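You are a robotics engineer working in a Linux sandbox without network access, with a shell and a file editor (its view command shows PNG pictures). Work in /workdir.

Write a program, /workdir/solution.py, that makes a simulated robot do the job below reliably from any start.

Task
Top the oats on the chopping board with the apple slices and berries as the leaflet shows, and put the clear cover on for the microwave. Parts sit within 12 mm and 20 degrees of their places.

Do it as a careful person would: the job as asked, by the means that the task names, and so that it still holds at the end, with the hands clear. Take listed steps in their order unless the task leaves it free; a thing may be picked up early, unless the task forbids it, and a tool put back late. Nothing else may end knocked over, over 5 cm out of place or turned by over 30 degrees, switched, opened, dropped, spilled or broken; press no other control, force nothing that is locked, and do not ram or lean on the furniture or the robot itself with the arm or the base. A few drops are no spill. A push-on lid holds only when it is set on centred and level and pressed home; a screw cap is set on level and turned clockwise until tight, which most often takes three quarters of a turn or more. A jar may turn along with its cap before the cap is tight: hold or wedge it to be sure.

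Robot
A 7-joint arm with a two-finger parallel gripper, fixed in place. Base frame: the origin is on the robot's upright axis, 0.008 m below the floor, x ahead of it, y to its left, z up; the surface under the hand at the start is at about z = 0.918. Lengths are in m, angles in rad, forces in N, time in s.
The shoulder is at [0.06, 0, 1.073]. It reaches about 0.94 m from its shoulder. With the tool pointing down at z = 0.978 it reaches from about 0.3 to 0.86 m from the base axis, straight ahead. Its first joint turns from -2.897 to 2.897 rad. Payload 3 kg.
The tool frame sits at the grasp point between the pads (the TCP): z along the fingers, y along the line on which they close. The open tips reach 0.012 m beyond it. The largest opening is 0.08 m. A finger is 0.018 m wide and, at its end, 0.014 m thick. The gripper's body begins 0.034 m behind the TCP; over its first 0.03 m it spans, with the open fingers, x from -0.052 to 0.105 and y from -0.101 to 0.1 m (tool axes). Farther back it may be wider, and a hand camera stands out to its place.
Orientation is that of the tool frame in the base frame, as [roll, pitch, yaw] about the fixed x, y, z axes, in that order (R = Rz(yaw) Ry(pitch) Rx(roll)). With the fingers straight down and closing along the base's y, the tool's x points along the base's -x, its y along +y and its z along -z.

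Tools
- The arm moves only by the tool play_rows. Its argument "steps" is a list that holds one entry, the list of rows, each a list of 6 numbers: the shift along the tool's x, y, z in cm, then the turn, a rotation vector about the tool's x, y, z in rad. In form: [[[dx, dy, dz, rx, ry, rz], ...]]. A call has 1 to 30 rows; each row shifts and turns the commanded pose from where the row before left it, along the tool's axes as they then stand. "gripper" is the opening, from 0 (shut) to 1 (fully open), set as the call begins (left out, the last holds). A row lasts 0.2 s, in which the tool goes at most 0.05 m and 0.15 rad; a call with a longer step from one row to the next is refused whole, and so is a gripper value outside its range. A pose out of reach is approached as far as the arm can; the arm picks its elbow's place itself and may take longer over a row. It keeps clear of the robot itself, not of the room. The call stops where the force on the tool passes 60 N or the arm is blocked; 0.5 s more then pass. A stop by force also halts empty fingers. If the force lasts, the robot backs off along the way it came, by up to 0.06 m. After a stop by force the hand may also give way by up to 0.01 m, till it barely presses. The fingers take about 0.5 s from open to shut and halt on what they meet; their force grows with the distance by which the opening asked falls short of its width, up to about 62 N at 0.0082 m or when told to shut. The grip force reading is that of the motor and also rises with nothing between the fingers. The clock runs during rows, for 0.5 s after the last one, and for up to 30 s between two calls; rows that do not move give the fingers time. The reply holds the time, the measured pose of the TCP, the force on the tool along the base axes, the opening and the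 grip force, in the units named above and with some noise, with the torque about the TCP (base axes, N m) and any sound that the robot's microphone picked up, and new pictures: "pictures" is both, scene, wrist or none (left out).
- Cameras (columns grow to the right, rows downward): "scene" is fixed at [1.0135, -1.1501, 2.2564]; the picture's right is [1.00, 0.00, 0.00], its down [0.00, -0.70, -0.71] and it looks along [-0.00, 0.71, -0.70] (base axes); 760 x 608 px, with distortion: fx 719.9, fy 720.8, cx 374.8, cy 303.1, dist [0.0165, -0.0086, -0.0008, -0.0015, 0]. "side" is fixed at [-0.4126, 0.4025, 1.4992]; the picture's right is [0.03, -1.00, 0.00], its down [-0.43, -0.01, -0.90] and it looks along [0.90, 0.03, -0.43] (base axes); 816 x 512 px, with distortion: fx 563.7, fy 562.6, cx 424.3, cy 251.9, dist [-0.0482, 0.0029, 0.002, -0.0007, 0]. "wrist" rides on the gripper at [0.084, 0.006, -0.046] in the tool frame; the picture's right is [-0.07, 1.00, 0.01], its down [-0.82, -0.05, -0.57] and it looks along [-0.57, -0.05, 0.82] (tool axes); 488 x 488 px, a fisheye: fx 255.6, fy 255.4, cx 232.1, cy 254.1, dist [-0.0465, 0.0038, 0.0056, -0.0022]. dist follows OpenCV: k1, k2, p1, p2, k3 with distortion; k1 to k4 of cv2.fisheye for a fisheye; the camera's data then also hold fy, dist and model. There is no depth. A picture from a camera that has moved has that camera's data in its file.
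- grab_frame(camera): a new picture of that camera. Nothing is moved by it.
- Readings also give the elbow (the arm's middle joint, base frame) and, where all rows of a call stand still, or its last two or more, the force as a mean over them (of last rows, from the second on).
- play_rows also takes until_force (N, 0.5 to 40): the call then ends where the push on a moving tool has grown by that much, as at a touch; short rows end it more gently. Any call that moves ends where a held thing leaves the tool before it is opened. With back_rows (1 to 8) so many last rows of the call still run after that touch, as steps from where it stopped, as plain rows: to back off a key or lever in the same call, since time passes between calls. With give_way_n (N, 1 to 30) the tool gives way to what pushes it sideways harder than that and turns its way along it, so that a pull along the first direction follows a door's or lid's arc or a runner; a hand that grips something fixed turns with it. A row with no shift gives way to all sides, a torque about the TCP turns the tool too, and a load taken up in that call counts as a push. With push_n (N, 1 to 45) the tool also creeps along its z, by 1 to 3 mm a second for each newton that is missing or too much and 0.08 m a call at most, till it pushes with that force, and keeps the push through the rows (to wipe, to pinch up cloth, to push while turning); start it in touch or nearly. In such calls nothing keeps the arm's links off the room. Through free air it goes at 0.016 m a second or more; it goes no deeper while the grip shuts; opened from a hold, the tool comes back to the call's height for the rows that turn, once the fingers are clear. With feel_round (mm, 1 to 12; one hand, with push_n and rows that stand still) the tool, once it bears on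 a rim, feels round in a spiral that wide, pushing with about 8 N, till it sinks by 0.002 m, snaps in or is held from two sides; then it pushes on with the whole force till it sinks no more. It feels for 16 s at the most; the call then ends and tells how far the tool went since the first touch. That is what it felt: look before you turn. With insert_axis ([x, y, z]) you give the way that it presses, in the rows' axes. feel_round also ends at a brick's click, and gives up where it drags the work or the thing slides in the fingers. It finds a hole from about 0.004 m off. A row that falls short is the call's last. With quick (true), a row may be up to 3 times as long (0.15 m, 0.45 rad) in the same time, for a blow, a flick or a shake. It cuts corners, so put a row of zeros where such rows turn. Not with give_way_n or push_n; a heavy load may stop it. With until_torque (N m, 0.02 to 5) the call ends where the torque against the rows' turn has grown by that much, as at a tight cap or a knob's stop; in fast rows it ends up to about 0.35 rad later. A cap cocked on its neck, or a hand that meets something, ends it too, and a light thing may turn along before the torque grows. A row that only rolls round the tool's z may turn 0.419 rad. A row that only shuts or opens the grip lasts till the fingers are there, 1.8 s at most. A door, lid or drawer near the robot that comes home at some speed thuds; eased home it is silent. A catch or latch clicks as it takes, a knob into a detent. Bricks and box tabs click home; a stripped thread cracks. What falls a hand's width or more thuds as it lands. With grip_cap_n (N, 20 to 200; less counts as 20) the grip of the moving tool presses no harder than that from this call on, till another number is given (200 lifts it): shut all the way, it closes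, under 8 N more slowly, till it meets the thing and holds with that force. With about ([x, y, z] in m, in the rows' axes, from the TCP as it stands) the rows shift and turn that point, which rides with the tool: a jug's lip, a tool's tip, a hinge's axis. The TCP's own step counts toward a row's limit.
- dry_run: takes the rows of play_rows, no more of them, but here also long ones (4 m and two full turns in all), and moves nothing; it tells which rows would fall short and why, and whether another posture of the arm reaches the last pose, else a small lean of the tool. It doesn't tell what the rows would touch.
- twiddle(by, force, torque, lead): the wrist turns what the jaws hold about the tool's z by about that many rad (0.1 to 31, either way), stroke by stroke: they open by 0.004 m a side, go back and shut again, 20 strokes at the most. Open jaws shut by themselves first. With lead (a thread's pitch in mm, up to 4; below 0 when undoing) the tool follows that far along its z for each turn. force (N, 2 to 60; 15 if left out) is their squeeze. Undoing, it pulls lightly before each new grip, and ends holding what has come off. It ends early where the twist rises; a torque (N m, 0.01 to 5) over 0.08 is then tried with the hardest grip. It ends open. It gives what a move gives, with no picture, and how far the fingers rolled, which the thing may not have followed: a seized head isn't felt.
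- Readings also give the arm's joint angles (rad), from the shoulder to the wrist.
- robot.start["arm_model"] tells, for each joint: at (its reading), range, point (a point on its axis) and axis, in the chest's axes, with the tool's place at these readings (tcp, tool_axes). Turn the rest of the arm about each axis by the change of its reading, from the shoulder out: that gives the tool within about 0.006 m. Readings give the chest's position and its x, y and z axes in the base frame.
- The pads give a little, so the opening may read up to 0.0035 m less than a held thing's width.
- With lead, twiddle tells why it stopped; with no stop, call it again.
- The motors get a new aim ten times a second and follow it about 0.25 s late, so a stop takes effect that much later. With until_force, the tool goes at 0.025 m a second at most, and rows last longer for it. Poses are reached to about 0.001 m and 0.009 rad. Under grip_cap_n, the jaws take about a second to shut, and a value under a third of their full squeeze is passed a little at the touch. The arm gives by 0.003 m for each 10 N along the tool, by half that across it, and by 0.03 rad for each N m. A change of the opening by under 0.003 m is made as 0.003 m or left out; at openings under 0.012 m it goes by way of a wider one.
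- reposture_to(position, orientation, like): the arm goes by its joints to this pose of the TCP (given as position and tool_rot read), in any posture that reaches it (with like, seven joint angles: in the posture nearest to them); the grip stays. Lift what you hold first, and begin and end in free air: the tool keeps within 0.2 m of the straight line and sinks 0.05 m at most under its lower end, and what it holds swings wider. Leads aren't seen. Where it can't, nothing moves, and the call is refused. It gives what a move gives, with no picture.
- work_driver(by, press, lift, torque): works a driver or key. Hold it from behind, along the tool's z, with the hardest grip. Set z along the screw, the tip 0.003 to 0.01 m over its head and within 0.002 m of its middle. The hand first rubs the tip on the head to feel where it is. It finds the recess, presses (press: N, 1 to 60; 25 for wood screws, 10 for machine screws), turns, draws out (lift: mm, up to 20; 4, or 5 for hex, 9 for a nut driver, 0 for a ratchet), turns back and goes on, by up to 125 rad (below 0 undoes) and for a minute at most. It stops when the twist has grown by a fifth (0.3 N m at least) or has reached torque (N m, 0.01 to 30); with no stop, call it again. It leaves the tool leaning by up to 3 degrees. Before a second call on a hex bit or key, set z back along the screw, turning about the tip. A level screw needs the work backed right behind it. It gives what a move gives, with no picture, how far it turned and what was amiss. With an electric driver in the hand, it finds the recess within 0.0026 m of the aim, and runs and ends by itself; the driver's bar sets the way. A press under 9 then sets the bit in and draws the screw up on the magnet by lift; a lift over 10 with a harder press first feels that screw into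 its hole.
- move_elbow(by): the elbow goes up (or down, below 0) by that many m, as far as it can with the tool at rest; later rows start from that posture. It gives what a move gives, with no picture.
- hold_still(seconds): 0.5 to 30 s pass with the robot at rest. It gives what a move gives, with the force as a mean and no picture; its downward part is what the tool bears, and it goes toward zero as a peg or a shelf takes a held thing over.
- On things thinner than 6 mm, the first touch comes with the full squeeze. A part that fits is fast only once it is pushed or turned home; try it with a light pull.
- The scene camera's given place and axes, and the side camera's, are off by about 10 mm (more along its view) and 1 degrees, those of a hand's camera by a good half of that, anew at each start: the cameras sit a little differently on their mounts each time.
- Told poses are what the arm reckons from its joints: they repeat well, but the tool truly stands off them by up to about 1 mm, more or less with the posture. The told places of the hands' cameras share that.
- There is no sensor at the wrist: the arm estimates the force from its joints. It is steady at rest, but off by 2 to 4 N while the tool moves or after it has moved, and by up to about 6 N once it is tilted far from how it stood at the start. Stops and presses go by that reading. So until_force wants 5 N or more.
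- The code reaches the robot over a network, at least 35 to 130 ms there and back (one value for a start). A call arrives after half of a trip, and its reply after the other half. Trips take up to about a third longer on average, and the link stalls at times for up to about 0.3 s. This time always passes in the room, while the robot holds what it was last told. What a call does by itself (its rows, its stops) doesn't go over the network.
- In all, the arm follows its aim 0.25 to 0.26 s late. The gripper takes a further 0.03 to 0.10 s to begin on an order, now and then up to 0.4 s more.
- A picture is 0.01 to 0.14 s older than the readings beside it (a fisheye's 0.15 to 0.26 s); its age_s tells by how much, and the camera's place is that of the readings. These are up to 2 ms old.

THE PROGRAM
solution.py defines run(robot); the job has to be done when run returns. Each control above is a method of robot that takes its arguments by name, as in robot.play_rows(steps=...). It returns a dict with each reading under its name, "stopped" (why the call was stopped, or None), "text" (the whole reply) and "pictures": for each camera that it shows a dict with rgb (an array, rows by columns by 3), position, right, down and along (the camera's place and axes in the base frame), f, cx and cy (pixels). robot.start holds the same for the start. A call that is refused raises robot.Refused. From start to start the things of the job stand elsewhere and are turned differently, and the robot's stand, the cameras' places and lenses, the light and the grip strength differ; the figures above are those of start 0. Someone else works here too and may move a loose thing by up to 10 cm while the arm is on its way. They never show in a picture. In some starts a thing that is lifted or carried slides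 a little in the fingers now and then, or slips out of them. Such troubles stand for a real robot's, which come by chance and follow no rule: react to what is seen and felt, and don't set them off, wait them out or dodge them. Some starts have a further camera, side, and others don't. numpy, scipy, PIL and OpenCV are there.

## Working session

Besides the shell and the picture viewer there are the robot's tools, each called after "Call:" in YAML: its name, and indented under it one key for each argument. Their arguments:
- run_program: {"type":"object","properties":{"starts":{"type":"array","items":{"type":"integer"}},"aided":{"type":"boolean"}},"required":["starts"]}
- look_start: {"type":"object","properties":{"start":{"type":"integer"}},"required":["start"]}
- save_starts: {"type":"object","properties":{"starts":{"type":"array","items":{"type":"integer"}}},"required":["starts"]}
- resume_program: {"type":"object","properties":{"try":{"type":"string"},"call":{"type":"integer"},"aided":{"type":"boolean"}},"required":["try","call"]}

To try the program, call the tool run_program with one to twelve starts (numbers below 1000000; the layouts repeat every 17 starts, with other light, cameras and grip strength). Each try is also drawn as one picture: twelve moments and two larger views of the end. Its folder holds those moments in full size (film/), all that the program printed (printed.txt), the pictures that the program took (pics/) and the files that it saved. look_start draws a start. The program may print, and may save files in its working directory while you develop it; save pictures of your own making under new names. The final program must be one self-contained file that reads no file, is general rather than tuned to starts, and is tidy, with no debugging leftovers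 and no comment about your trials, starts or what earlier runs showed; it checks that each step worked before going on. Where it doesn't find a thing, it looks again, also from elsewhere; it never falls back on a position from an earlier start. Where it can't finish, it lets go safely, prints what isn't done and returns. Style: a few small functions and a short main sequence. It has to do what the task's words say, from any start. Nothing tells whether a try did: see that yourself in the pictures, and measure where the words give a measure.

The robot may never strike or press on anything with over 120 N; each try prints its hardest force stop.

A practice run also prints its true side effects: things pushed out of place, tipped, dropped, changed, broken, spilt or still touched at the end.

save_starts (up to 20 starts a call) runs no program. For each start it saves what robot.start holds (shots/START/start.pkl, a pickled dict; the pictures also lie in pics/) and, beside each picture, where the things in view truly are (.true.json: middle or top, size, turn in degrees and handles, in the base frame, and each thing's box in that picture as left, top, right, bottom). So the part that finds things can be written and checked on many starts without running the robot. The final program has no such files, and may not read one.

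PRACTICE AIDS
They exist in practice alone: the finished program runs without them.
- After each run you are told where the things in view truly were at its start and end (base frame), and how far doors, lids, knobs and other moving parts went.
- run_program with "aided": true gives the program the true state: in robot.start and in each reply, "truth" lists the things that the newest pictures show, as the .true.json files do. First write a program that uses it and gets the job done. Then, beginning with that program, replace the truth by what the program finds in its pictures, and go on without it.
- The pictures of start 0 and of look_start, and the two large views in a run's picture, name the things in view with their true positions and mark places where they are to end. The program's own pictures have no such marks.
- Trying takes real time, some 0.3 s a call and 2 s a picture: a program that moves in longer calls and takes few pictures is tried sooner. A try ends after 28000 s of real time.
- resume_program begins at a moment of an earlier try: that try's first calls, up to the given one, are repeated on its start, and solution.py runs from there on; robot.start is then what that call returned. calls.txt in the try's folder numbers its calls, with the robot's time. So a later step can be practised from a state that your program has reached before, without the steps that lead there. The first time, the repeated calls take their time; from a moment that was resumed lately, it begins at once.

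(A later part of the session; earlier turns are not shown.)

```bash
cd /workdir && export OMP_NUM_THREADS=1 OPENBLAS_NUM_THREADS=1 && sh mk.sh && (nohup python3 t42.py $(seq 17 50) > v/t42_a.txt 2>&1 &) && (nohup python3 t42.py $(seq 51 84) > v/t42_b.txt 2>&1 &) ; cat src/g_kitchen.py
```

```text
1566 solution.py
# ---------------------------------------------------------------- looking and getting about

STOCK = {RASPBERRY: 1, SLICE: 3, BLACKBERRY: 3}
CLEARLY_SEEN = {SLICE: 0.68, SKIN_DOWN: 0.76, SKIN_UP: 0.68, RASPBERRY: 0.6, BLACKBERRY: 0.58,
                BOWL: 0.42, COVER: 0.65}


def outward(place):
    return bearing(place - SHOULDER) - 0.1


def tightness(room):
    return np.where(room < 0.2, np.inf, np.maximum(1 - room, 0) ** 2)


def withdraw(arm):
    arm.go(arm.pose.at_height(max(NOMINAL_COUNTER + 0.28, arm.pose.place[2])))


def find_board(arm):
    withdraw(arm)
    views = []
    for azimuths, enough in (((0.1, 0.6, 1.1), 0.45), ((1.5, 0.85, 0.35, -0.4), 0.3), ((-0.9, -1.4), 0.15)):
        for index, azimuth in enumerate(azimuths):
            lens = SHOULDER + RNG.uniform(0.39, 0.45) * direction(azimuth) + 0.25 * UP
            arm.go(arm.with_lens_at(lens, azimuth + np.pi, (0.1, 0.3)[index % 2]))
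            arm.unwind()
            views.append(arm.look())
        board, contrast = spot_board(views)
        if contrast > enough:
            return board, views
    raise Mishap("the chopping board was not found")


def survey_views(arm, board):
    """Pictures from along the board's near side, back along its far side and over its middle."""
    back = wrap(board[3] + np.pi / 2, bearing(board) - np.pi / 2)
    back -= np.pi * (back > bearing(board) + np.pi / 2)
    stations = [(right, -0.15, back + np.pi, pitch)
                for right, pitch in ((-0.26, 0.5), (-0.085, 0), (0.085, 0.5), (0.26, 0))]
    stations += [(right, 0.12, None, 0.6) for right in (0.28, 0.14, 0, -0.14, -0.28)]
    stations += [(-0.1, 0, back - np.pi / 2, 0.2), (0.2, 0, back + np.pi, 0.1)]
    views = []
    for right, far, heading, pitch in stations:
        right += RNG.uniform(-0.02, 0.02)
        lens = board[:3] + right * direction(back - np.pi / 2) + far * direction(back) + 0.236 * UP
        arm.go(arm.with_lens_at(lens, outward(lens) if heading is None else heading, pitch))
        views.append(arm.look())
    return views


@dataclass
class Memory:
    """What is kept from one survey to the next."""
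    undone: list
    moves: int = 0
    false_leads: list = field(default_factory=list)  # places where a thing only seemed to be
    bad_poses: list = field(default_factory=list)  # of the tool, where it was stopped short

    def doubt(self, thing):
        return 0.15 * sum(span(thing.place - place) < 0.015 for place in self.false_leads)

    def misgiving(self, pose):
        failures = sum(span(pose.place - bad.place) < 0.05 and pose.axes[:, 0] @ bad.axes[:, 0] > 0.95
                       for bad in self.bad_poses)
        return failures if failures < 2 else np.inf


class Kitchen:
    """What a survey shows of the work place, and the looks and moves that rest on it."""

    def __init__(self, arm, memory):
        self.arm, self.memory = arm, memory
        self.held, self.load = None, np.zeros((0, 3))  # the load is the held thing's hull in the tool's axes
        board, self.views = find_board(arm)
        self.views += survey_views(arm, board)
        self.counter = Counter(self.views)
        self.cover = self.find_cover()
        self.bowl = self.find_bowl()
        self.fruit, self.carried = [], []
        self.counter.chart(self.things)

    @property
    def things(self):
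        return [thing for thing in (self.bowl, self.cover, *self.fruit) if thing and thing is not self.held]

    @property
    def covered(self):
        """Whether the cover stands so high that it must lie on the bowl."""
        return self.cover.place[2] - COVER_HEIGHT > self.counter.board[2] + 0.03

    def in_bowl(self, thing):
        offset = thing.place - self.bowl.place
        return thing.kind not in (BOWL, COVER) and span(offset) < BOWL_RADIUS and offset[2] > -0.03

    def beside_bowl(self, thing):
        return thing in self.fruit and not self.in_bowl(thing)

    def crowding(self, poses, points, but=()):
        """For each pose, the cost of coming so near to things with the arm and these points of the tool."""
        points = np.array([with_arm(pose, points) for pose in poses])
        rooms = self.counter.rooms(points) + [thing.room(points) for thing in self.things if thing not in but]
        return tightness(np.min(rooms, axis=2)).sum(0)

    def in_free_air(self, poses):
        points = np.r_[self.arm.hand(self.arm.opening), self.load]
        return self.crowding([pose.moved(-0.01 * UP) for pose in poses], points) == 0

    def route(self, start, goal):
        """The stops of the lowest way to the goal that passes over everything."""
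        for z in self.counter.z + np.arange(0.11, 0.36, 0.02):
            over_start, over_goal = (pose.at_height(max(z, pose.place[2])) for pose in (start, goal))
            stops = [over_start, over_start.eased, over_goal.eased, over_goal]
            if self.in_free_air(path(stops, 0.02)).all():
                break
        return [*stops, goal]

    def travel(self, goal):
        if not self.arm.go(*self.route(self.arm.pose, goal)):
            self.memory.bad_poses.append(goal)
            raise Mishap(self.arm.state["stopped"] or "the arm fell short")

    def viewpoint(self, lens):
        """An easy pose in free air with the camera at or near this place."""
        poses, costs = [], []
        for back, rise in itertools.product((0, 0.05, 0.1), (0, 0.04, 0.08)):
            place = lens - back * direction(outward(lens)) + rise * UP
            for heading, pitch in itertools.product(ALL_ROUND[::2], (0.3, 0)):
                poses.append(self.arm.with_lens_at(place, heading, pitch))
                twist = abs(wrist_turn(poses[-1]) - wrist_turn(self.arm.pose))
                costs.append(strain(poses[-1]) + 10 * (back + rise) + 0.1 * twist - 0.3 * pitch)
        return next((poses[i] for i in np.argsort(costs) if self.in_free_air([poses[i]])), self.arm.pose)

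    def look_round(self, thing):
        """Three pictures from over a thing."""
        views = []
        for shift in circle(0.055, 0.165, 3) @ turn(RNG.uniform(0, 2.1) * UP):
            self.travel(self.viewpoint(thing.place + shift))
            views.append(self.arm.look())
        return views

    def past_bowl(self, views):
        return [view.without(self.bowl.hull) for view in views]

    def measure(self, views, thing):
        """Fit a thing closely; one that is nearly level on its support is taken to be just that."""
        kind, oats = thing.kind, self.bowl.place[2] - OATS_DEPTH
        if kind is BOWL:
            return self.measure_bowl(views, thing)
        z = (oats if self.in_bowl(thing) else self.counter.support(thing.place)) + kind.height
        if not kind.ball:
            thing = fit(views, thing)
            if span(thing.lean) > 0.2:
                return thing
            if abs(thing.place[2] - z) > 0.006:
                z = thing.place[2]
        return fit(views, Thing(kind, np.r_[thing.place[:2], z], thing.yaw), (0.002, 0.0015), free=False)

    def measure_bowl(self, views, lead):
        """The bowl is taken to stand level, unless a leaning one fits clearly better."""
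        def level_at(place):
            place = np.r_[place[:2], self.counter.support(place) + BOWL_HEIGHT]
            return fit(views, Thing(BOWL, place), margins[1:], free=False)

        margins = (0.01, 0.005, 0.003, 0.0015)
        leaning = fit(views, lead, margins)
        level = max(level_at(lead.place), level_at(leaning.place), key=quality)
        return leaning if leaning.quality > level.quality + 0.1 else level

    def likeliest(self, leads):
        for lead in leads:
            lead.quality += 0.5 * min(self.counter.inset(lead.place), 0) - self.memory.doubt(lead)
        return sorted(leads, key=quality, reverse=True)

    def find_cover(self):
        raised = [self.counter.spots(0.12, 0.005) + rise * UP for rise in (0.02, 0.04, 0.06)]
        spots = np.concatenate([self.counter.spots(0.16, 0.005), *raised])
        return self.likeliest(search(self.views, COVER, spots, 0.005, 4))[0]

    def find_bowl(self):
        place = np.r_[self.cover.place[:2], self.counter.board[2] + BOWL_HEIGHT]
        if not self.covered:
            spots = self.counter.spots(0.14, 0.012)
            place = self.likeliest(search(self.views, BOWL, spots, 0.012, 3))[0].place
        return Thing(BOWL, place, self.counter.ahead - np.pi / 2)

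    def find_fruit(self, views, spots, wanted, credible):
        """Up to the wanted number of each kind of fruit on these spots."""
        found = []
        for kind, count in wanted.items():
            for lead in self.likeliest(search(views, kind, spots, 0.005, count + 4)) if count else []:
                if count and credible(lead) and apart(lead, found):
                    found.append(lead)
                    count -= 1
        return found

    def take_stock(self):
        """Find the fruit in the bowl, then the rest of it."""
        self.inspect_bowl()
        spots = self.counter.spots(0.2, 0.005)
        spots = spots[span(spots - self.bowl.place) > 0.06]
        spots = spots[span(spots - self.cover.place) > COVER_RADIUS]
        names = [fruit.kind.name for fruit in self.fruit]
        missing = {kind: count - names.count(kind.name) for kind, count in STOCK.items()}
        self.fruit += self.find_fruit(self.past_bowl(self.views), spots, missing,
                                      lambda lead: lead.quality > CLEARLY_SEEN[lead.kind] - 0.3)
        self.counter.chart(self.things)

    def inspect(self, thing):
        """Measure a thing from close by; returns the pictures."""
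        views = self.look_round(thing)
        kind = SLICE if thing.kind in SLICES else thing.kind
        radius, cell = {BOWL: (0.12, 0.008), COVER: (0.12, 0.004)}.get(kind, (0.025, 0.004))
        spots = thing.place - kind.height * UP + disc(radius, cell)
        clear = self.past_bowl(views) if self.beside_bowl(thing) else views
        leads = search(clear, kind, spots, cell, 1 + kind.ball)
        best = max(leads, key=lambda lead: lead.quality - 5 * span(lead.place - thing.place))
        seen = self.measure(clear, best)
        if seen.quality < CLEARLY_SEEN[seen.kind]:
            self.memory.false_leads.append(thing.place)
            raise Mishap(f"the {kind.name} is not where it was seen")
        far_off = span(seen.place - thing.place) > 0.03
        vars(thing).update(vars(seen), yaw=seen.yaw if kind is SLICE else thing.yaw)
        return self.inspect(thing) if far_off else views

    def fruit_in_bowl(self, views):
        def credible(lead):
            return lead.quality > (0.4 if lead.kind is SLICE and in_place(lead, self.bowl) else 0.58)

        spots = self.bowl.place + (disc(0.06, 0.004) - OATS_DEPTH * UP) @ self.bowl.axes.T
        return [self.measure(views, lead) for lead in self.find_fruit(views, spots, STOCK, credible)]

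    def inspect_bowl(self):
        """Measure the bowl and the fruit in it."""
        self.fruit = [fruit for fruit in self.fruit if not self.in_bowl(fruit)]
        views = self.inspect(self.bowl)
        self.bowl.yaw = bowl_turn(views, self.bowl)
        self.fruit += self.fruit_in_bowl(views)

    def glance(self, thing):
        """Whether one picture from here shows the thing still in its place."""
        if thing is self.bowl:
            return self.glance_at_bowl()
        views = [self.arm.look()]
        if self.beside_bowl(thing):
            views = self.past_bowl(views)
        seen = fit(views, thing, (0.002, 0.0015), free=False)
        return seen.quality > 0.2 and span(seen.place - thing.place) < 0.005

    def glance_at_bowl(self, unclear=0.0):
        """As glance, by the edge of the oats; a match elsewhere has to be better than unclear."""
        view, bowl, shifts = self.arm.look(hand_end=-0.03), self.bowl, disc(0.11, 0.002)
        rings = [circle(OATS_RADIUS + margin, -OATS_DEPTH, 64) @ bowl.axes.T for margin in (-0.002, 0.002)]
        inner, outer = (view.colours(bowl.place + shifts[:, None] + ring) for ring in rings)
        scores = np.nan_to_num(np.tanh(oaten(inner - outer) / 2)).mean(1)
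        return scores[span(shifts) < 0.012].max() > 0.7 * scores.max() or scores.max() < unclear
```

```bash
cd /workdir && cat src/h_handle.py
```

```text
# ---------------------------------------------------------------- handling

# Heading, width and cost: across a slice, or by its ends, square or askew.
SLICE_GRIPS = [(half + heading, width, cost) for half in (0, np.pi) for heading, width, cost in
               ((0, 0.018, 0), (np.pi / 2, 0.046, 0), (1.25, 0.044, 0.4), (1.89, 0.044, 0.4),
                (1.0, 0.041, 1.5), (2.14, 0.041, 1.5))]


@dataclass
class Grasp:
    pose: Pose
    width: float  # of the thing between the pads
    slack: float  # how much wider the jaws come in
    cost: float

    @property
    def opening(self):
        return self.width + self.slack


@dataclass
class Goal:
    place: np.ndarray
    axes: np.ndarray
    cost: float = 0.0


def fruit_grasps(fruit):
    """Grasps in which the fruit's widest spot lies on the pads, more or less deep and aside."""
    kind = fruit.kind
    grips = [(heading, 2 * kind.radius, 0) for heading in ALL_ROUND] if kind.ball else SLICE_GRIPS
    depths = (0.004, 0.0065, 0.008) if kind.ball else (0.004, 0.007, 0.01)
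    asides = (0, -0.0035, 0.0035, -0.006, 0.006)
    for (heading, width, awkward), pitch in itertools.product(grips, np.arange(-3, 7) * 0.15):
        axes = fruit.axes @ tool_axes(heading, pitch)
        widest = 0.003 * (kind is SLICE) * UP - 0.004 * (width > 0.03) * np.array(kind.skin)
        spot = fruit.place + fruit.axes @ widest
        for depth, aside, slack in itertools.product(depths, asides, (0.013, 0.006)):
            cost = awkward + 0.4 * abs(pitch) + 60 * (depth - 0.004) + 0.3 * (slack < 0.01)
            cost += (1 + 3 * awkward) * (aside / 0.0075) ** 2
            yield Grasp(Pose(spot - axes @ [aside, 0, depth], axes), width, slack, cost)


def ways_to_take(thing):
    if thing.kind is COVER:
        for heading in ALL_ROUND:
            yield Grasp(Pose(thing.place - 0.005 * UP, thing.axes @ tool_axes(heading)), 0.028, 0.02, 0)
    elif thing.kind is BOWL:
        for angle, side in itertools.product(ALL_ROUND, (1, -1)):
            rim = thing.axes @ (0.0735 * direction(angle) + 0.002 * UP)
            pose = Pose(thing.place + rim, thing.axes @ tool_axes(angle + side * np.pi / 2, 0, 0.2 * side))
            yield Grasp(pose, 0.004, 0.018, 0)
    else:
        yield from fruit_grasps(thing)


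def pose_costs(kitchen, poses, opening, but):
    """What it costs to go down to each of these poses; the things in but do not count."""
    costs = np.array([strain(pose) + strain(pose.hover) / 2 for pose in poses])
    costs += [kitchen.memory.misgiving(pose) for pose in poses]
    for share in (0, 0.4, 0.7):
        possible = np.flatnonzero(np.isfinite(costs))
        if len(possible):
            on_the_way = [poses[i].moved(share * (poses[i].hover.place - poses[i].place)) for i in possible]
            costs[possible] += kitchen.crowding(on_the_way, kitchen.arm.hand(opening), but)
    return costs


def ranked_grasps(kitchen, thing, but=()):
    grasps = list(ways_to_take(thing))
    for opening in {grasp.opening for grasp in grasps}:
        alike = [grasp for grasp in grasps if grasp.opening == opening]
        costs = pose_costs(kitchen, [grasp.pose for grasp in alike], opening, [thing, *but])
        for grasp, cost in zip(alike, costs):
            grasp.cost += cost + 0.01 * abs(wrist_turn(grasp.pose) - np.pi / 4)
    return sorted((grasp for grasp in grasps if np.isfinite(grasp.cost)), key=lambda grasp: grasp.cost)


def awkwardness(kitchen, thing, most, but=()):
    """The cost of the thing's best grasp, up to most."""
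    return min([grasp.cost for grasp in ranked_grasps(kitchen, thing, but)] + [most])


def ranked_releases(kitchen, thing, grasp, goals):
    """(cost, tool pose) of the best few ways to set down the grasped thing at one of the goals."""
    in_tool = (thing.place - grasp.pose.place) @ grasp.pose.axes
    holds = [(thing.axes.T @ grasp.pose.axes, 0)]
    if thing.kind.ball and span(grasp.pose.axes[:, 2]) > 0.1:
        holds.append((tool_axes(0), 1))
    options = [(goal.cost + cost, Pose(goal.place - goal.axes @ axes @ in_tool, goal.axes @ axes))
               for axes, cost in holds for goal in goals]
    costs = pose_costs(kitchen, [pose for _, pose in options], grasp.width + 0.003, [thing])
    costs += [cost + 0.01 * abs(wrist_turn(pose) - wrist_turn(grasp.pose)) for cost, pose in options]
    return [(costs[i], options[i][1]) for i in np.argsort(costs)[:3] if np.isfinite(costs[i])]


def plan(kitchen, thing, grasps, goals):
    """The best of the ranked grasps, with its release, that is within the arm's reach; or None."""
    if not goals:
        return None
    options, tried, easiest = [], [], min(goal.cost for goal in goals)
    for grasp in grasps:
        if len(options) > 8 and grasp.cost + easiest > min(cost for cost, _, _ in options):
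            break
        in_tool = np.round([UP, thing.place - grasp.pose.place] @ grasp.pose.axes, 4).tolist()
        if not thing.kind.ball or tried.count(in_tool) < 2:
            tried.append(in_tool)
            releases = ranked_releases(kitchen, thing, grasp, goals)
            options += [(grasp.cost + cost, grasp, release) for cost, release in releases]
    for _, grasp, release in sorted(options, key=lambda option: option[0])[:20]:
        down, on = ([pose.hover.eased, pose.hover, pose] for pose in (grasp.pose, release))
        if kitchen.arm.reaches(*down, *down[1::-1], *on):
            return grasp, release
    return None


def descend(arm, pose, force=7):
    """Go down to a pose gently; returns how far above it the hand was stopped."""
    arm.go(pose.lifted, pose, until_force=force)
    return np.linalg.norm(arm.pose.place - pose.place)


def back_off(kitchen, opening):
    arm = kitchen.arm
    arm.grip(opening)
    kitchen.held, kitchen.load = None, np.zeros((0, 3))
    arm.go(arm.pose.lifted, arm.pose.hover)


def let_go(kitchen, grasp):
    """Open and back off. A slice can cling to a pad: feel for it, and rock it off on its support."""
    arm, pose, kind = kitchen.arm, kitchen.arm.pose, kitchen.held.kind
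    opening = grasp.width + (0.003 if kind.ball else 0.007)
    if kind is COVER:
        arm.grip(arm.opening + 0.0024)  # it settles before the jaws part
    for angle in (0.24, -0.24, 0.3, -0.3) if kind in SLICES else ():
        arm.grip(opening)
        arm.go(pose.lifted, pose.lifted.moved(-0.02 * pose.axes[:, 2]))
        arm.grip(0, 20)
        if not arm.holds:
            break
        descend(arm, pose)
        arm.grip(opening)
        arm.go(Pose(pose.place, pose.axes @ turn([0, angle, 0])), pose, until_force=7)
    back_off(kitchen, opening)


def take(kitchen, thing, grasp):
    arm, opening = kitchen.arm, grasp.opening
    arm.grip(opening)
    kitchen.travel(grasp.pose.hover)
    if not kitchen.glance(thing):
        before = thing.place
        kitchen.inspect(thing)
        if span(thing.place - before) > 0.0025:
            raise Mishap(f"the {thing.kind.name} is no longer where it was")
        kitchen.travel(grasp.pose.hover)
    if descend(arm, grasp.pose) < 0.003:
        if thing.kind.ball:
            arm.pinch(grasp.width)
        else:
            arm.grip(0, 60 if thing.kind is BOWL else 20)
    if not arm.holds or abs(arm.opening - grasp.width) > 0.006:
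        back_off(kitchen, opening)
        kitchen.memory.bad_poses.append(grasp.pose)
        raise Mishap(f"the {thing.kind.name} was not gripped")
    kitchen.held, kitchen.load = thing, (thing.hull - arm.pose.place) @ arm.pose.axes


def set_down(kitchen, thing, grasp, release, goals):
    """Bring the held thing to its place; where that fails, measure the bowl again and replan."""
    arm, bowl, confirmed = kitchen.arm, kitchen.bowl, False
    for _ in range(3):
        kitchen.travel(release.hover)
        sure = confirmed or span(release.place - bowl.place) > BOWL_RADIUS
        if sure or kitchen.glance_at_bowl():
            if descend(arm, release) > 0.008 and arm.holds:
                kitchen.memory.bad_poses.append(release)
            elif sure or thing.kind is COVER or kitchen.glance_at_bowl(unclear=0.3):
                return
            arm.go(arm.pose.lifted, release.hover)
        before = bowl.place
        kitchen.inspect_bowl()
        confirmed = span(bowl.place - before) < 0.003
        _, release = (ranked_releases(kitchen, thing, grasp, goals()) or [(0, grasp.pose)])[0]
    raise Mishap(f"the {thing.kind.name} could not be set down")


def carry(kitchen, thing, goals):
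    """Move a thing to one of the goals(); False if the hand has no way to do that."""
    planned = plan(kitchen, thing, ranked_grasps(kitchen, thing), goals())
    if not planned:
        return False
    (grasp, release), arm = planned, kitchen.arm
    kitchen.carried.append(thing)
    try:
        take(kitchen, thing, grasp)
        if not arm.go(grasp.pose.lifted, grasp.pose.hover):
            raise Mishap(f"the {thing.kind.name} was not lifted")
        set_down(kitchen, thing, grasp, release, goals)
    except Mishap:
        if kitchen.held and (arm.holds or thing.kind.ball):  # a berry may be held unfelt
            arm.go(*kitchen.route(arm.pose, grasp.pose.hover))
            descend(arm, grasp.pose if arm.holds else grasp.pose.lifted)
        raise
    finally:
        if kitchen.held:
            in_tool = (thing.place - grasp.pose.place) @ grasp.pose.axes
            thing.place = arm.pose.place + arm.pose.axes @ in_tool
            let_go(kitchen, grasp)
    return True


def roomy_spots(kitchen, thing, spots, count):
    """(cost, place) of the roomiest few of these spots, well apart from each other."""
    others = [other for other in kitchen.things if other is not thing and not kitchen.in_bowl(other)]
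    gaps = np.array([kitchen.counter.leeway(spots)] + [other.gap(spots) for other in others])
    costs = 3 * tightness((gaps - thing.kind.radius + 0.01) / 0.09).sum(0) + span(spots - thing.place)
    found = []
    while len(found) < count and np.isfinite(costs).any():
        found.append((costs.min(), spots[costs.argmin()]))
        costs[span(spots - found[-1][1]) < 0.05] = np.inf
    return found


def free_goals(kitchen, thing, least_cost=0.0):
    """Roomy places, best on the board, for a slice to be laid flat or a thing to be out of the way."""
    kind = thing.kind
    on_board, on_counter = kitchen.counter.rests(kind.radius)
    spots = roomy_spots(kitchen, thing, on_board, 6)
    spots += [(cost + 1.5, place) for cost, place in roomy_spots(kitchen, thing, on_counter, 3)]
    offset = least_cost - min((cost for cost, _ in spots), default=0)
    rolls = {-1.5: 0, 1.5: 0, -1.15: 0.3, 1.15: 0.3, 0: 2} if kind in (SKIN_DOWN, SKIN_UP) else {0: 0}
    return [Goal(place + (kind.height + (0.003 if roll else 0.001)) * UP,
                 turn(yaw * UP) @ turn([roll, 0, 0]), cost + offset + rolls[roll])
            for (cost, place), yaw, roll in itertools.product(spots, ALL_ROUND[::3], rolls)]


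def set_aside(kitchen, thing):
    return carry(kitchen, thing, lambda: free_goals(kitchen, thing))


def bowl_spots(kitchen):
    """Its own place and others for the bowl, with their costs. Its foot is never pushed against the board."""
    counter, bowl = kitchen.counter, kitchen.bowl
    spots = bowl.place + np.r_[[0 * UP], disc(0.13, 0.015)]
    spots[1:, 2] = counter.support(spots[1:]) + BOWL_HEIGHT
    inset = counter.inset(spots)
    if counter.inset(bowl.place - BOWL_HEIGHT * bowl.axes[:, 2]) > -0.015:
        firmness = inset - 0.025
    else:
        halfway = counter.inset((spots + bowl.place) / 2)
        firmness = np.where((inset >= min(inset[0], -0.1)) & (halfway < -0.05), -0.055 - inset, -1)
    costs = 1.2 + 1.5 * any(map(kitchen.in_bowl, kitchen.fruit)) + 15 * span(spots - bowl.place)
    costs += np.where(firmness > 0.005, 30 * np.maximum(0.02 - firmness, 0), np.inf)
    costs[0] = 9 * (span(bowl.lean) > 0 or firmness[0] < -0.005)
    costs += 40 * np.maximum(0.1 - counter.leeway(spots), 0)
    costs += 60 * np.maximum(span(spots - SHOULDER) - 0.73, 0)
    return spots[np.isfinite(costs)], costs[np.isfinite(costs)]


def bowl_goal(kitchen, urgent=None):
    """A better place for the bowl, if it does not stand well or keeps the hand from some fruit."""
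    bowl, (spots, costs) = kitchen.bowl, bowl_spots(kitchen)
    ways = np.linspace(np.broadcast_to(bowl.place, spots.shape), spots, 8)
    for thing in (thing for thing in kitchen.things if thing is not bowl and not kitchen.in_bowl(thing)):
        nearest = thing.gap(ways).min(0)
        costs[nearest < min(0.07, nearest[0])] = np.inf
        if thing.kind is not COVER:
            grasps = ranked_grasps(kitchen, thing, [bowl, *kitchen.fruit])
            grasps = grasps[::len(grasps) // 150 + 1]
            hindrance = [grasp_cost_beside(kitchen.arm, grasps, Thing(BOWL, spot)) for spot in spots]
            costs += np.minimum(hindrance, 20 if thing is urgent else 4)
    return Goal(spots[costs.argmin()], turn(bowl.yaw * UP)) if costs.argmin() else None


def grasp_cost_beside(arm, grasps, bowl):
    least = np.inf
    for grasp in itertools.takewhile(lambda grasp: grasp.cost < least, grasps):
        room = bowl.room(with_arm(grasp.pose, arm.hand(grasp.opening))).min()
        least = min(least, grasp.cost + 1.5 * tightness(room))
    return least


def slide_bowl(kitchen, goal):
    """Slide the bowl by its rim; if it hangs over the board's edge, its leading side is raised."""
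    arm, bowl = kitchen.arm, kitchen.bowl
    way = (goal.place - bowl.place) * [1, 1, 0]
    climbs = kitchen.counter.inset(bowl.place) < 0 < kitchen.counter.inset(goal.place)
    grasps = [grasp for grasp in ranked_grasps(kitchen, bowl)
              if not climbs or (grasp.pose.place - bowl.place) @ way > 0.06 * span(way)]
    planned = plan(kitchen, bowl, grasps, [goal])
    if not planned:
        return False
    grasp, release = planned
    take(kitchen, bowl, grasp)
    start, rise = (release.moved(-way), 0.016) if climbs else (grasp.pose, 0.002)
    arm.go(start.moved(rise * UP), release.moved(rise * UP), until_force=20)
    arm.go(arm.pose.at_height(release.place[2]), until_force=20)
    back_off(kitchen, grasp.opening)
    kitchen.inspect_bowl()
    return True


def clear_way(kitchen, thing):
    """Move the neighbour that keeps the hand from a thing."""
    kitchen.memory.bad_poses.clear()
    near = [other for other in kitchen.things if other is not thing and other.gap(thing.place) < 0.13]
    near.sort(key=lambda other: awkwardness(kitchen, thing, 9 + other.gap(thing.place), but=[other]))
    for other in near:
        if other is kitchen.bowl:
            goal = bowl_goal(kitchen, thing)
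            if goal and slide_bowl(kitchen, goal):
                return
        elif kitchen.in_bowl(other) == kitchen.in_bowl(thing):
            kitchen.inspect(other)
            if set_aside(kitchen, other):
                return
    raise Mishap(f"the hand cannot get at the {thing.kind.name}")
```

```bash
cd /workdir && cat src/d_things.py src/f_arm.py; cat dev.py
```

```text
# ---------------------------------------------------------------- things

BOWL_RADIUS, BOWL_HEIGHT = 0.0745, 0.067
BOWL_PROFILE = [-0.067, -0.05, -0.025, 0.0], [0.04, 0.058, 0.07, 0.075]  # heights and radii
OATS_RADIUS, OATS_DEPTH = 0.068, 0.014
# The brown specks in the oats (mm), with the bowl turned as the leaflet draws it.
SPECKS = [(-4.5, -5), (-32.5, 14), (-14, -28), (13, -2), (34, 33.5), (0, -47), (41, 26), (-15, 37),
          (38.5, -24), (-42.5, 14), (-9.5, -26.5), (-28, -28.5), (15, -21), (4, 34), (-29, 5), (-9, -17),
          (-48, -39.5), (25, 41), (-11, 29), (3, -13), (50.5, 2), (19, 26), (6, -53), (17, -7)]
COVER_RADIUS, COVER_HEIGHT = 0.081, 0.066
COVER_SEAT = COVER_HEIGHT - 0.009  # the knob's top over the bowl's rim
COVER_PROFILE = [-0.054, -0.05, -0.038, -0.029, -0.021], [0.082, 0.075, 0.073, 0.06, 0.03]


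@dataclass(eq=False)
class Kind:
    """How a thing looks: outlines, each with the tint by which its inside stands out (None: any)."""
    name: str
    outlines: list
    height: float  # of the thing's own origin over what it stands on
    radius: float
    ball: bool = False
    skin: tuple = (0, 0, 0)  # the way that a slice's skin faces, in its own axes


def polygon(corners, z, count=40):
    corners = np.array([*corners, corners[0]]) / 1000
    way = np.r_[0, np.cumsum(span(np.diff(corners, axis=0)))]
    stops = (np.arange(count) + 0.5) * way[-1] / count
    return np.c_[np.interp(stops, way, corners[:, 0]), np.interp(stops, way, corners[:, 1]), [z] * count]


def fleshy(colours):
    return colours @ [-2, 5.5, -0.5]


def red(colours):
    return colours @ [1.6, -2.3, 0.7]


def russet(colours):
    return colours @ [3, -2.2, -0.8]


def green(colours):
    return colours @ [-2, 3.3, -1]


def dark(colours):
    return colours @ [0, -2, 0]


def oaten(colours):
    return colours @ [4, -4, 3.5]


def inky(colours):
    """High for dark blue; not for glare."""
    return colours @ [-8.5, -5.5, 13] - 5 * np.maximum(colours[..., 2] - 4.7, 0)


ANY_COLOUR = 8 * np.eye(3) - 2.1
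CUT_FACE = [(22.8 * np.cos(a), 13.5 * np.sin(a) - 4.5) for a in np.linspace(0, np.pi, 15)]
CUT_FACE += [(-20.5, -9), (-6, -9), (0, -7), (6, -9), (20.5, -9)]
EDGE_FACE = [(21, 8), (-21, 8), (-21, -8), (21, -8)]
ARCH = np.array([(x, y, 0.0135 * np.sqrt(1 - (x / 0.0228) ** 2) - 0.0045)
                 for x, y, _ in polygon(EDGE_FACE, 0)])
SLICE = Kind("apple slice", [(polygon(CUT_FACE, 0.008), fleshy)], 0.008, 0.023, skin=(0, 1, 0))
SKIN_DOWN = Kind("apple slice", [(polygon(EDGE_FACE, 0.009), fleshy)], 0.009, 0.023, skin=(0, 0, -1))
SKIN_UP = Kind("apple slice", [(ARCH, russet)], 0.009, 0.023, skin=(0, 0, 1))
SLICES = SLICE, SKIN_DOWN, SKIN_UP
RASPBERRY = Kind("raspberry", [(circle(0.0102), red)], 0.0105, 0.0105, ball=True)
BLACKBERRY = Kind("blackberry", [(circle(0.0107), inky)], 0.011, 0.011, ball=True)
COVER = Kind("cover", [(circle(0.014), green), (circle(0.0038), dark)], COVER_HEIGHT, COVER_RADIUS)
BOWL = Kind("bowl", [(circle(OATS_RADIUS, -OATS_DEPTH, 48), oaten),
                     (circle(BOWL_RADIUS, 0, 48), None)], BOWL_HEIGHT, BOWL_RADIUS)


@dataclass(eq=False)
class Thing:
    kind: Kind
    place: np.ndarray  # a fruit's middle, the middle of the bowl's rim, the top of the cover's knob
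    yaw: float = 0.0
    lean: np.ndarray = field(default_factory=lambda: np.zeros(2))
    quality: float = 0.0

    @property
    def axes(self):
        return turn([*self.lean, 0]) @ turn(self.yaw * UP)

    @property
    def hull(self):
        """Points round the thing's body."""
        kind = self.kind
        if kind is BOWL:
            points = np.concatenate([circle(radius, z) for z, radius in zip(*BOWL_PROFILE)])
        else:
            points = np.r_[circle(kind.radius, -kind.height, 24), circle(kind.radius / 2, -kind.height, 12)]
        return self.place + points @ self.axes.T

    def gap(self, points):
        """The points' level distance from the circle round the thing."""
        return span(points - self.place) - self.kind.radius

    def room(self, points):
        """The points' distance from the thing, in units of the distance one would like to keep."""
        x, y, z = np.moveaxis((points - self.place) @ self.axes, -1, 0)
        radius = np.hypot(x, y)
        if self.kind.ball:
            return (np.hypot(radius, np.maximum(z, 0)) - self.kind.radius) / 0.005
        if self.kind is BOWL:
            outside = np.maximum(radius - np.interp(z + 0.02, *BOWL_PROFILE), z) / 0.012
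            return np.maximum(outside, np.minimum((OATS_RADIUS - radius) / 0.006, (z + OATS_DEPTH) / 0.002))
        if self.kind is COVER:
            off_dome = np.maximum(radius - np.interp(z - 0.006, *COVER_PROFILE), z + 0.02)
            return np.minimum(off_dome, np.maximum(radius - 0.02, z)) / 0.012
        beside = np.maximum(abs(x) - 0.023, abs(y) - 0.009)
        if self.kind is SLICE:
            beside = np.maximum(beside, 0.016 * (np.hypot(x / 0.0228, (y + 0.0045) / 0.0135) - 1))
        return np.maximum(beside, z - self.kind.height) / 0.003


def facing(sight):
    """Axes whose z lie along these unit vectors."""
    x = np.cross([0.0, 1.0, 0.0], sight)
    x /= np.linalg.norm(x, axis=1, keepdims=True)
    return np.stack([x, np.cross(sight, x), sight], -1)


def colour_step(inner, outer, tint):
    return tint(inner) - tint(outer) if tint else np.linalg.norm((inner - outer) @ ANY_COLOUR, axis=-1)


def outline_contrast(views, kind, poses, margin, stride=1):
    """How well the pictures show this kind's outlines at rows of (x, y, z, lean x, lean y, yaw)."""
    own_axes = turn(poses[:, 3:] * [1, 1, 0]) @ turn(poses[:, 3:] * UP)
    lowest = 0.45 if len(views) > 1 else 0.0  # the sine of the flattest sight that counts
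    total = 0
    for outline, tint in kind.outlines:
        outward = np.cross(np.roll(outline, -1, 0) - np.roll(outline, 1, 0), UP)
        outward *= margin / span(outward)[:, None]
        pairs = np.r_[(outline - outward)[::stride], (outline + outward)[::stride]]
        steps, weights = np.zeros((2, len(poses), len(pairs) // 2))
        for view in views:
            sight = view.place - poses[:, :3]
            sight /= np.linalg.norm(sight, axis=1, keepdims=True)
            steep = sight[:, 2] > lowest + 0.03
            if steep.any():
                axes = facing(sight[steep]) if kind.ball else own_axes[steep]
                seen = view.colours(poses[steep, None, :3] + pairs @ axes.swapaxes(1, 2))
                step = colour_step(*np.split(seen, 2, axis=1), tint)
                weight = np.isfinite(step) * (sight[steep, 2:] - lowest) ** 2
                steps[steep] += weight * np.tanh(np.nan_to_num(step))
                weights[steep] += weight
        steps /= np.where(weights > 0, np.hypot(weights, 0.03), np.nan)
        share_seen = np.minimum((weights > 0).mean(1) / 0.7, 1)
        total += share_seen * np.nan_to_num(np.nanmean(steps, 1) - 0.5 * np.nanstd(steps, 1))
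    return total / len(kind.outlines)


def fit(views, thing, margins=(0.004, 0.002, 0.001), free=True):
    """Fit a thing to the pictures; unless free, its height and lean stay as they are."""
    kind = thing.kind
    size = span(kind.outlines[0][0]).max()
    leans = 0 if kind.ball else free / size
    spread = np.array([1, 1, free, leans, leans, (kind in SLICES) / size * 2])
    pose = np.r_[thing.place, thing.lean, thing.yaw]
    for margin in margins:
        pose, _ = maximise(lambda poses: outline_contrast(views, kind, poses, margin),
                           pose, spread * margin, rounds=8, samples=100)
    return Thing(kind, pose[:3], pose[5], pose[3:5], outline_contrast(views, kind, pose[None], 0.0025)[0])


def search(views, kind, spots, cell, count):
    """The likeliest things of a kind that stand on these spots, best first."""
    yaws = np.arange({SLICE: 12, SKIN_UP: 6}.get(kind, 1)) * np.pi / 6
    places = spots + kind.height * UP
    poses = np.concatenate([np.c_[places, np.tile([0, 0, yaw], (len(spots), 1))] for yaw in yaws])
    scores = np.concatenate([outline_contrast(views, kind, part, cell * (1 if kind in SLICES else 0.8), 3)
                             for part in np.array_split(poses, len(poses) // 4000 + 1)])
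    guesses = [(SLICE, 0), (SLICE, np.pi), (SKIN_DOWN, 0)] if kind is SLICE else [(kind, 0)]
    found = []
    for _ in range(count):
        pose = poses[scores.argmax()]
        scores[span(poses - pose) < max(kind.radius, 0.016)] = -9
        things = [fit(views, Thing(face, pose[:3], pose[5] + flip), (cell / 2,), free=False)
                  for face, flip in guesses]
        if kind is SLICE and 0.3 < max(map(quality, things)) < 0.8:
            leaning = [fit(views, thing) for thing in things[:2]]
            things += [replace(thing, quality=thing.quality - 0.1) for thing in leaning]
        found.append(max(things, key=quality))
    if kind is SLICE:
        found += search(views, SKIN_UP, spots, cell, 1)
    return sorted(found, key=quality, reverse=True)


def bowl_turn(views, bowl):
    """How the bowl is turned, told by the specks; where they are not clear, its yaw so far."""
    yaws = np.radians(np.arange(360))
    specks = np.c_[np.array(SPECKS) / 1000, [-OATS_DEPTH] * len(SPECKS)]
    probes = (specks[:, None] + np.r_[[0 * UP], circle(0.003, 0, 6)]).reshape(-1, 3)
    probes = bowl.place + probes @ (turn([*bowl.lean, 0]) @ turn(yaws[:, None] * UP)).swapaxes(1, 2)
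    blue = np.array([view.colours(probes)[..., 2].reshape(len(yaws), len(specks), 7) for view in views])
    darkness = np.tanh((np.sort(blue[..., 1:])[..., 1] - blue[..., 0]) / 0.1)
    scores = np.nan_to_num(np.nanmean(darkness, 0)).clip(0).mean(1)
    best = yaws[scores.argmax()]
    return best if scores.max() > 1.5 * scores[abs(wrap(yaws - best)) > 0.15].max() else bowl.yaw


def quality(thing):
    return thing.quality


def apart(thing, others):
    """Whether the thing's middle is outside all of the others."""
    return all(span(thing.place - other.place) > 0.014 and other.room(thing.place) > 1 for other in others)


# ---------------------------------------------------------------- arm

@dataclass
class Pose:
    place: np.ndarray
    axes: np.ndarray

    def moved(self, shift):
        return Pose(self.place + shift, self.axes)

    def at_height(self, z):
        return self.moved((z - self.place[2]) * UP)

    def near(self, other, distance, angle):
        close = np.linalg.norm(self.place - other.place) < distance
        return close and angle_between(self.axes, other.axes) < angle

    @property
    def heading(self):
        return np.arctan2(self.axes[1, 0] + self.axes[0, 1], self.axes[0, 0] - self.axes[1, 1])

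    @property
    def lifted(self):
        return self.moved(0.02 * UP)

    @property
    def hover(self):
        return self.lifted.moved(-0.065 * self.axes[:, 2])

    @property
    def eased(self):
        """For a tool that leans far, an upright pose close by, in which the wrist turns freely."""
        if span(self.axes[:, 2]) < 0.35:
            return self
        out = (self.place - SHOULDER) * [1, 1, 0]
        return Pose(self.place - out * max(0, 1 - 0.72 / span(out)), tool_axes(self.heading))


def tool_axes(heading, pitch=0.0, roll=0.0):
    """Fingers down with the camera toward heading; pitch raises the camera's side."""
    return Rotation.from_euler("ZYX", [heading, -pitch, np.pi + roll]).as_matrix()


def wrist_turn(pose):
    """The tool's heading, counted from the way to the shoulder within the last joint's range."""
    return wrap(pose.heading - bearing(SHOULDER - pose.place), -0.75 * np.pi)


def strain(pose):
    """0 for an easy pose, growing toward the ends of the arm's reach and its wrist's bend and turn."""
    flange = pose.place - FLANGE * pose.axes[:, 2] - SHOULDER
    x, y, along = flange @ pose.axes
    across = np.hypot(x, y) - WRIST_OFFSET
    reach = np.hypot(along, across)
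    cosine = (reach ** 2 + FOREARM ** 2 - UPPER_ARM ** 2) / (2 * reach * FOREARM)
    bend = np.arccos(min(cosine, 1)) - np.arctan2(across, along)
    twist = abs(wrist_turn(pose) - np.pi / 4)
    excess = np.maximum([(reach - 0.67) / 0.046, (bend + 0.1) / 0.37, (twist - 2.4) / 0.35], 0)
    return np.inf if excess.max() > 1 else 0.3 * (excess ** 2).sum()


def path(stops, step=0.045, turn_step=0.13):
    """Poses along straight lines through the stops; the wrist turns the way its joint allows."""
    def numbers(pose):
        heading = wrist_turn(pose) + bearing(pose.place - SHOULDER) + np.pi
        return np.r_[pose.place, rotvec_of(pose.axes @ tool_axes(heading).T), heading]

    poses = stops[:1]
    for start, end in itertools.pairwise(map(numbers, stops)):
        shift, tilt, twist = map(np.linalg.norm, np.split(end - start, [3, 6]))
        count = int(max(shift / step, (tilt + twist) / turn_step)) + 1
        between = np.linspace(start, end, count + 1)[1:]
        poses += [Pose(x[:3], turn(x[3:6]) @ tool_axes(x[6])) for x in between]
    return poses


def rows_along(poses):
    return [np.r_[100 * (b.place - a.place) @ a.axes, rotvec_of(a.axes.T @ b.axes)].tolist()
            for a, b in itertools.pairwise(poses)]


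def block(*ranges):
    """A lattice of points from (first, last, count) in mm along each axis."""
    return np.array(list(itertools.product(*(np.linspace(*r) for r in ranges)))) / 1000


FINGER = np.r_[block((-9, 9, 5), (0, 14, 4), (2, 12, 2)), block((-9, 9, 2), (0, 26, 3), (-28, -10, 3))]
BODY = np.r_[block((-22, 22, 4), (-101, 101, 15), (-34, -34, 1)),
             block((-32, 32, 2), (-103, 103, 13), (-95, -50, 3)),
             block((-53, -53, 1), (-27, 27, 5), (-88, -54, 5)),
             block((-53, -32, 4), (-27, 27, 5), (-45, -45, 1)),
             circle(0.055, -0.14, 12), circle(0.065, -0.2, 12), circle(0.065, -0.28, 12)]
CAMERA = np.r_[block((-55, 12, 6), (-22, 22, 4), (8, 8, 1)),
               block((30, 30, 1), (-22, 22, 4), (-30, -8, 2))]  # from its lens
UNDERARM = block((-35, 145, 7), (-90, 90, 7), (-75, -75, 1))  # from the wrist, x toward the shoulder


def with_arm(pose, points):
    """Where these points of the tool are in the room, and those under the wrist and the forearm."""
    flange = pose.place - FLANGE * pose.axes[:, 2]
    wrist = flange + WRIST_OFFSET * pose.axes @ direction(bearing((SHOULDER - flange) @ pose.axes))
    underarm = wrist + UNDERARM @ turn(bearing(SHOULDER - wrist) * UP).T
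    return np.r_[pose.place + points @ pose.axes.T, underarm]


class Arm:
    def __init__(self, robot):
        self.robot, self.state = robot, robot.start
        picture = robot.grab_frame(camera="wrist")["pictures"]["wrist"]
        self.lens = (picture["position"] - self.pose.place) @ self.pose.axes

    @property
    def pose(self):
        axes = Rotation.from_euler("xyz", self.state["tool_rot"]).as_matrix()
        return Pose(np.array(self.state["position"]), axes)

    @property
    def opening(self):
        return self.state["grip_width"]

    @property
    def holds(self):
        return self.state["grasp_force"] > 0.35 and self.opening > 0.001

    def hand(self, opening):
        """Points on the hand, in the tool's axes."""
        finger = FINGER + [0, opening / 2, 0]
        return np.r_[finger, finger * [1, -1, 1], BODY, CAMERA + self.lens]

    def play(self, rows=([0.0] * 6,), **options):
        try:
            self.state = self.robot.play_rows(steps=[list(rows)], **options)
        except self.robot.Refused as refusal:
            raise Mishap(refusal) from None

    def go(self, *stops, **options):
        """Move through the stops; False if the arm was stopped or fell far short of one."""
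        for stop in stops:
            for _ in range(0 if self.pose.near(stop, 0.001, 0.01) else 5):
                rows = rows_along(path([self.pose, stop]))
                self.play(rows[:30], **options)
                why = self.state["stopped"]
                if why and not ("left the tool" in why and self.holds):
                    return False
                if len(rows) <= 30 and not why:
                    break
            if not self.pose.near(stop, 0.03, 0.15):
                return False
        return True

    def unwind(self):
        """In free air, take the arm out of a twisted posture."""
        if max(abs(self.state["joint angles"][joint]) for joint in (2, 4)) > 1.2:
            like = [bearing(self.pose.place - SHOULDER), *self.robot.start["joint angles"][1:6], 0.0]
            with contextlib.suppress(self.robot.Refused):
                self.state = self.robot.reposture_to(
                    position=self.state["position"], orientation=self.state["tool_rot"], like=like)

    def reaches(self, *stops):
        rows = rows_along(path([self.pose, *stops], 0.4, 1.2))
        try:
            return "would fall short" not in self.robot.dry_run(steps=[rows])["text"]
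        except self.robot.Refused:
            return False

    def grip(self, opening, force=200):
        self.play(gripper=float(np.clip(opening / 0.08, 0, 1)), grip_cap_n=force)

    def pinch(self, width):
        """Take a soft berry: shut a little further at each try, till it is just felt.

        Only the jaws' shortest stroke, of 0.003 m, ends softly; a shorter one asked is made as that.
        """
        if self.opening > width + 0.0095:
            self.grip(width + 0.006)
        for _ in range(7):
            self.grip(self.opening - 0.0024)
            self.grip(self.opening - 0.0024)
            if self.state["grasp_force"] > 0.7 or self.opening < width - 0.004:
                break
            self.grip(self.opening + 0.005)

    def look(self, hand_end=0.016):
        self.play(pictures="wrist")
        return View(self.state["pictures"]["wrist"], self.pose.place, self.pose.axes, hand_end)

    def with_lens_at(self, place, heading, pitch):
        axes = tool_axes(heading, pitch)
        return Pose(place - axes @ self.lens, axes)




# ======== development wrapper
import pickle, sys, traceback
_LOG=[]; _T={'truth':[], 'all':[]}
np.set_printoptions(suppress=True,precision=4,linewidth=200)
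_N={'bowl':'oat bowl','cover':'microwave cover'}
def _d(t):
    s=f"{t.kind.name[:5]}{'(skin)' if t.kind is SKIN_DOWN else '(skinup)' if t.kind is SKIN_UP else ''} {t.place.round(4)} y{np.degrees(t.yaw):.0f} l{np.degrees(span(t.lean)):.0f} q{t.quality:.2f}"
    c=[x for x in _T['truth'] if x['name']==_N.get(t.kind.name,t.kind.name)]
    if c:
        x=min(c,key=lambda x:span(x['centre']-t.place)); p=t.place-(t.axes[:,2]*t.kind.height/2 if t.kind in (BOWL,COVER) else 0)
        s+=f" err{((p-x['centre'])*1000).round(1)} tilt{x.get('tilt')}"
    return s
def _p(p):
    e=np.degrees(Rotation.from_matrix(p.axes).as_euler('ZYX')); return f"{p.place.round(4)} h{e[0]:.0f} p{-e[1]:.0f} r{np.degrees(wrap(np.radians(e[2])-np.pi)):.0f} w{np.degrees(wrist_turn(p)):.0f}"
def _wrap(obj,name,after):
    f=getattr(obj,name) if obj else globals()[name]
    def g(*a,**k):
        r=f(*a,**k); after(r,*a,**k); return r
    setattr(obj,name,g) if obj else globals().__setitem__(name,g)
_T['n']=0
def _play(r,arm,rows=None,**k):
    s=arm.state; _T['n']+=1
    if s.get('truth') and 'pictures' in k: _T['truth']=s['truth']
    if s['stopped']: print('  STOP',_T['n'],s['stopped'],s['position'],s['force'],s['grip_width'],s['grasp_force'])
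    if 'gripper' in k: print(f"  g{k['gripper']*80:.1f}>{s['grip_width']*1000:.1f}@{s['grasp_force']}",end='')
_wrap(Arm,'play',_play)
def _look(r,arm,**k):
    _LOG.append(dict(tag=[f.name for f in traceback.extract_stack() if f.name not in('g','_look')][-3:],pic=arm.state['pictures']['wrist'],p=arm.pose.place,R=arm.pose.axes,truth=arm.state.get('truth'),w=arm.opening,n=_T['n'],t=arm.state['time'],f=arm.state['grasp_force']))
_wrap(Arm,'look',_look)
def _reach(r,arm,*s):
    _T['n']+=1
    if not r: print('  unreachable',_p(s[1]),_p(s[-1]))
_wrap(Arm,'reaches',_reach)
_wrap(Arm,'go',lambda r,a,*s,**k: r or a.state['stopped'] or traceback.extract_stack()[-3].name=='survey_views' or print('\n  SHORT',traceback.extract_stack()[-3].name,_p(a.pose),'for',_p(s[-1]),a.state['joint angles']))
_wrap(Kitchen,'measure',lambda r,k,v,t: print(f'\n  m{len(_LOG)}',_d(r),end=''))
_wrap(Kitchen,'take_stock',lambda r,k: print('\nSURVEY',_T['n'],round(k.counter.z,4),round(np.degrees(k.counter.ahead)),*['\n   '+_d(t).split(' err')[0] for t in k.things]))
_fit=fit
def _keep(r,*a,**k): _T['fit']=r
_wrap(None,'fit',_keep)
def _slid(k):
    t=k.held; c=[x for x in _T['truth'] if t and x['name']==_N.get(t.kind.name,t.kind.name)]
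    if not c: return ''
    x=min(c,key=lambda x:np.linalg.norm(x['centre']-k.arm.pose.place)); d=((x['centre']-k.arm.pose.place)@k.arm.pose.axes-_T['in'])*1000
    return f' SLID{d.round(0)}' if np.linalg.norm(d[[0,2]])>2.8 else ''
def _took(r,k,t,g): _T['in']=(t.place-(t.axes[:,2]*t.kind.height/2 if t.kind in (BOWL,COVER) else 0)-k.arm.pose.place)@k.arm.pose.axes
_wrap(None,'take',_took)
_wrap(Kitchen,'glance_at_bowl',lambda r,k,**a: print((f' B{len(_LOG)}False' if not r else ' B')+_slid(k),end=''))
_wrap(Kitchen,'glance',lambda r,k,t,*a: t.kind is BOWL or print(f'\n  glance{len(_LOG)}',r if not isinstance(r,float) else round(r*1000,1),_d(_T['fit']),'grip',k.arm.opening,k.arm.state['grasp_force']))
_wrap(None,'plan',lambda r,k,t,gs,g: print('\nPLAN',_T['n'],'t',k.arm.state['time'],t.kind.name,r and f"{_p(r[0].pose)} wd{r[0].width} sl{r[0].slack} c{r[0].cost:.2f} -> {_p(r[1])}"))
_wrap(None,'descend',lambda r,arm,p,*a: print('  down',((arm.pose.place-p.place)*1000).round(1),arm.state['force'],end=''))
_run=run
def run(robot):
    out=sys.stdout; sys.stdout=open('log.txt','w')
    try: _run(robot)
    except Exception: traceback.print_exc(file=sys.stdout)
    finally:
        sys.stdout.close(); sys.stdout=out; pickle.dump(dict(L=_LOG,fix=View.mount_error,end=[robot.grab_frame(camera=c).get('truth') for c in ('wrist','scene')]),open('log.pkl','wb'))
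    import re
    print(' / '.join(re.findall(r'(?:Looking again|Not in place|Nothing is|The oats are|\w*Error).*',open('log.txt').read()))[-700:])
```

Call:
resume_program:
  try: "041_start2012"
  call: 301
  aided: true

```text
start 2012: the program ran to its end; ended at 1044 s after 396 calls; force stops 0; side effects: none; picture: runs/044_start2012/film.png
truly, at the start (base frame, m): oat bowl middle [0.489, 0.421, 0.956], turned -37.0 degrees; apple slice middle [0.61, 0.264, 0.931], turned 77.0 degrees; blackberry middle [0.547, 0.195, 0.921], turned -77.0 degrees; apple slice middle [0.686, 0.426, 0.918], turned -65.0 degrees; blackberry middle [0.378, 0.363, 0.921], turned 115.0 degrees; apple slice middle [0.533, 0.528, 0.931], turned -67.0 degrees; blackberry middle [0.335, 0.399, 0.921], turned -137.0 degrees; raspberry middle [0.749, 0.325, 0.92], turned 30.0 degrees; microwave cover middle [0.361, 0.541, 0.956], turned -35.0 degrees; apple middle [0.207, 0.616, 0.942], turned -124.0 degrees
truly, at the end (base frame, m): oat bowl middle [0.526, 0.367, 0.956], turned -37.0 degrees; apple slice middle [0.55, 0.398, 0.984], turned 53.0 degrees; blackberry middle [0.51, 0.407, 0.987], turned -24.0 degrees; apple slice middle [0.484, 0.371, 0.984], turned 173.0 degrees; blackberry middle [0.569, 0.362, 0.987], turned 63.0 degrees; apple slice middle [0.543, 0.328, 0.984], turned -67.0 degrees; blackberry middle [0.499, 0.33, 0.987], turned -129.0 degrees; raspberry middle [0.524, 0.367, 0.986], turned 46.0 degrees; microwave cover middle [0.526, 0.366, 1.014], turned -72.0 degrees; chopping board middle [0.474, 0.445, 0.916], turned -43.0 degrees; leaflet middle [0.516, 0.738, 1.035], turned -43.0 degrees; apple middle [0.207, 0.616, 0.942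], turned -124.0 degrees; spoon middle [0.742, 0.541, 0.918], turned -86.0 degrees
The oats are topped and covered.
```

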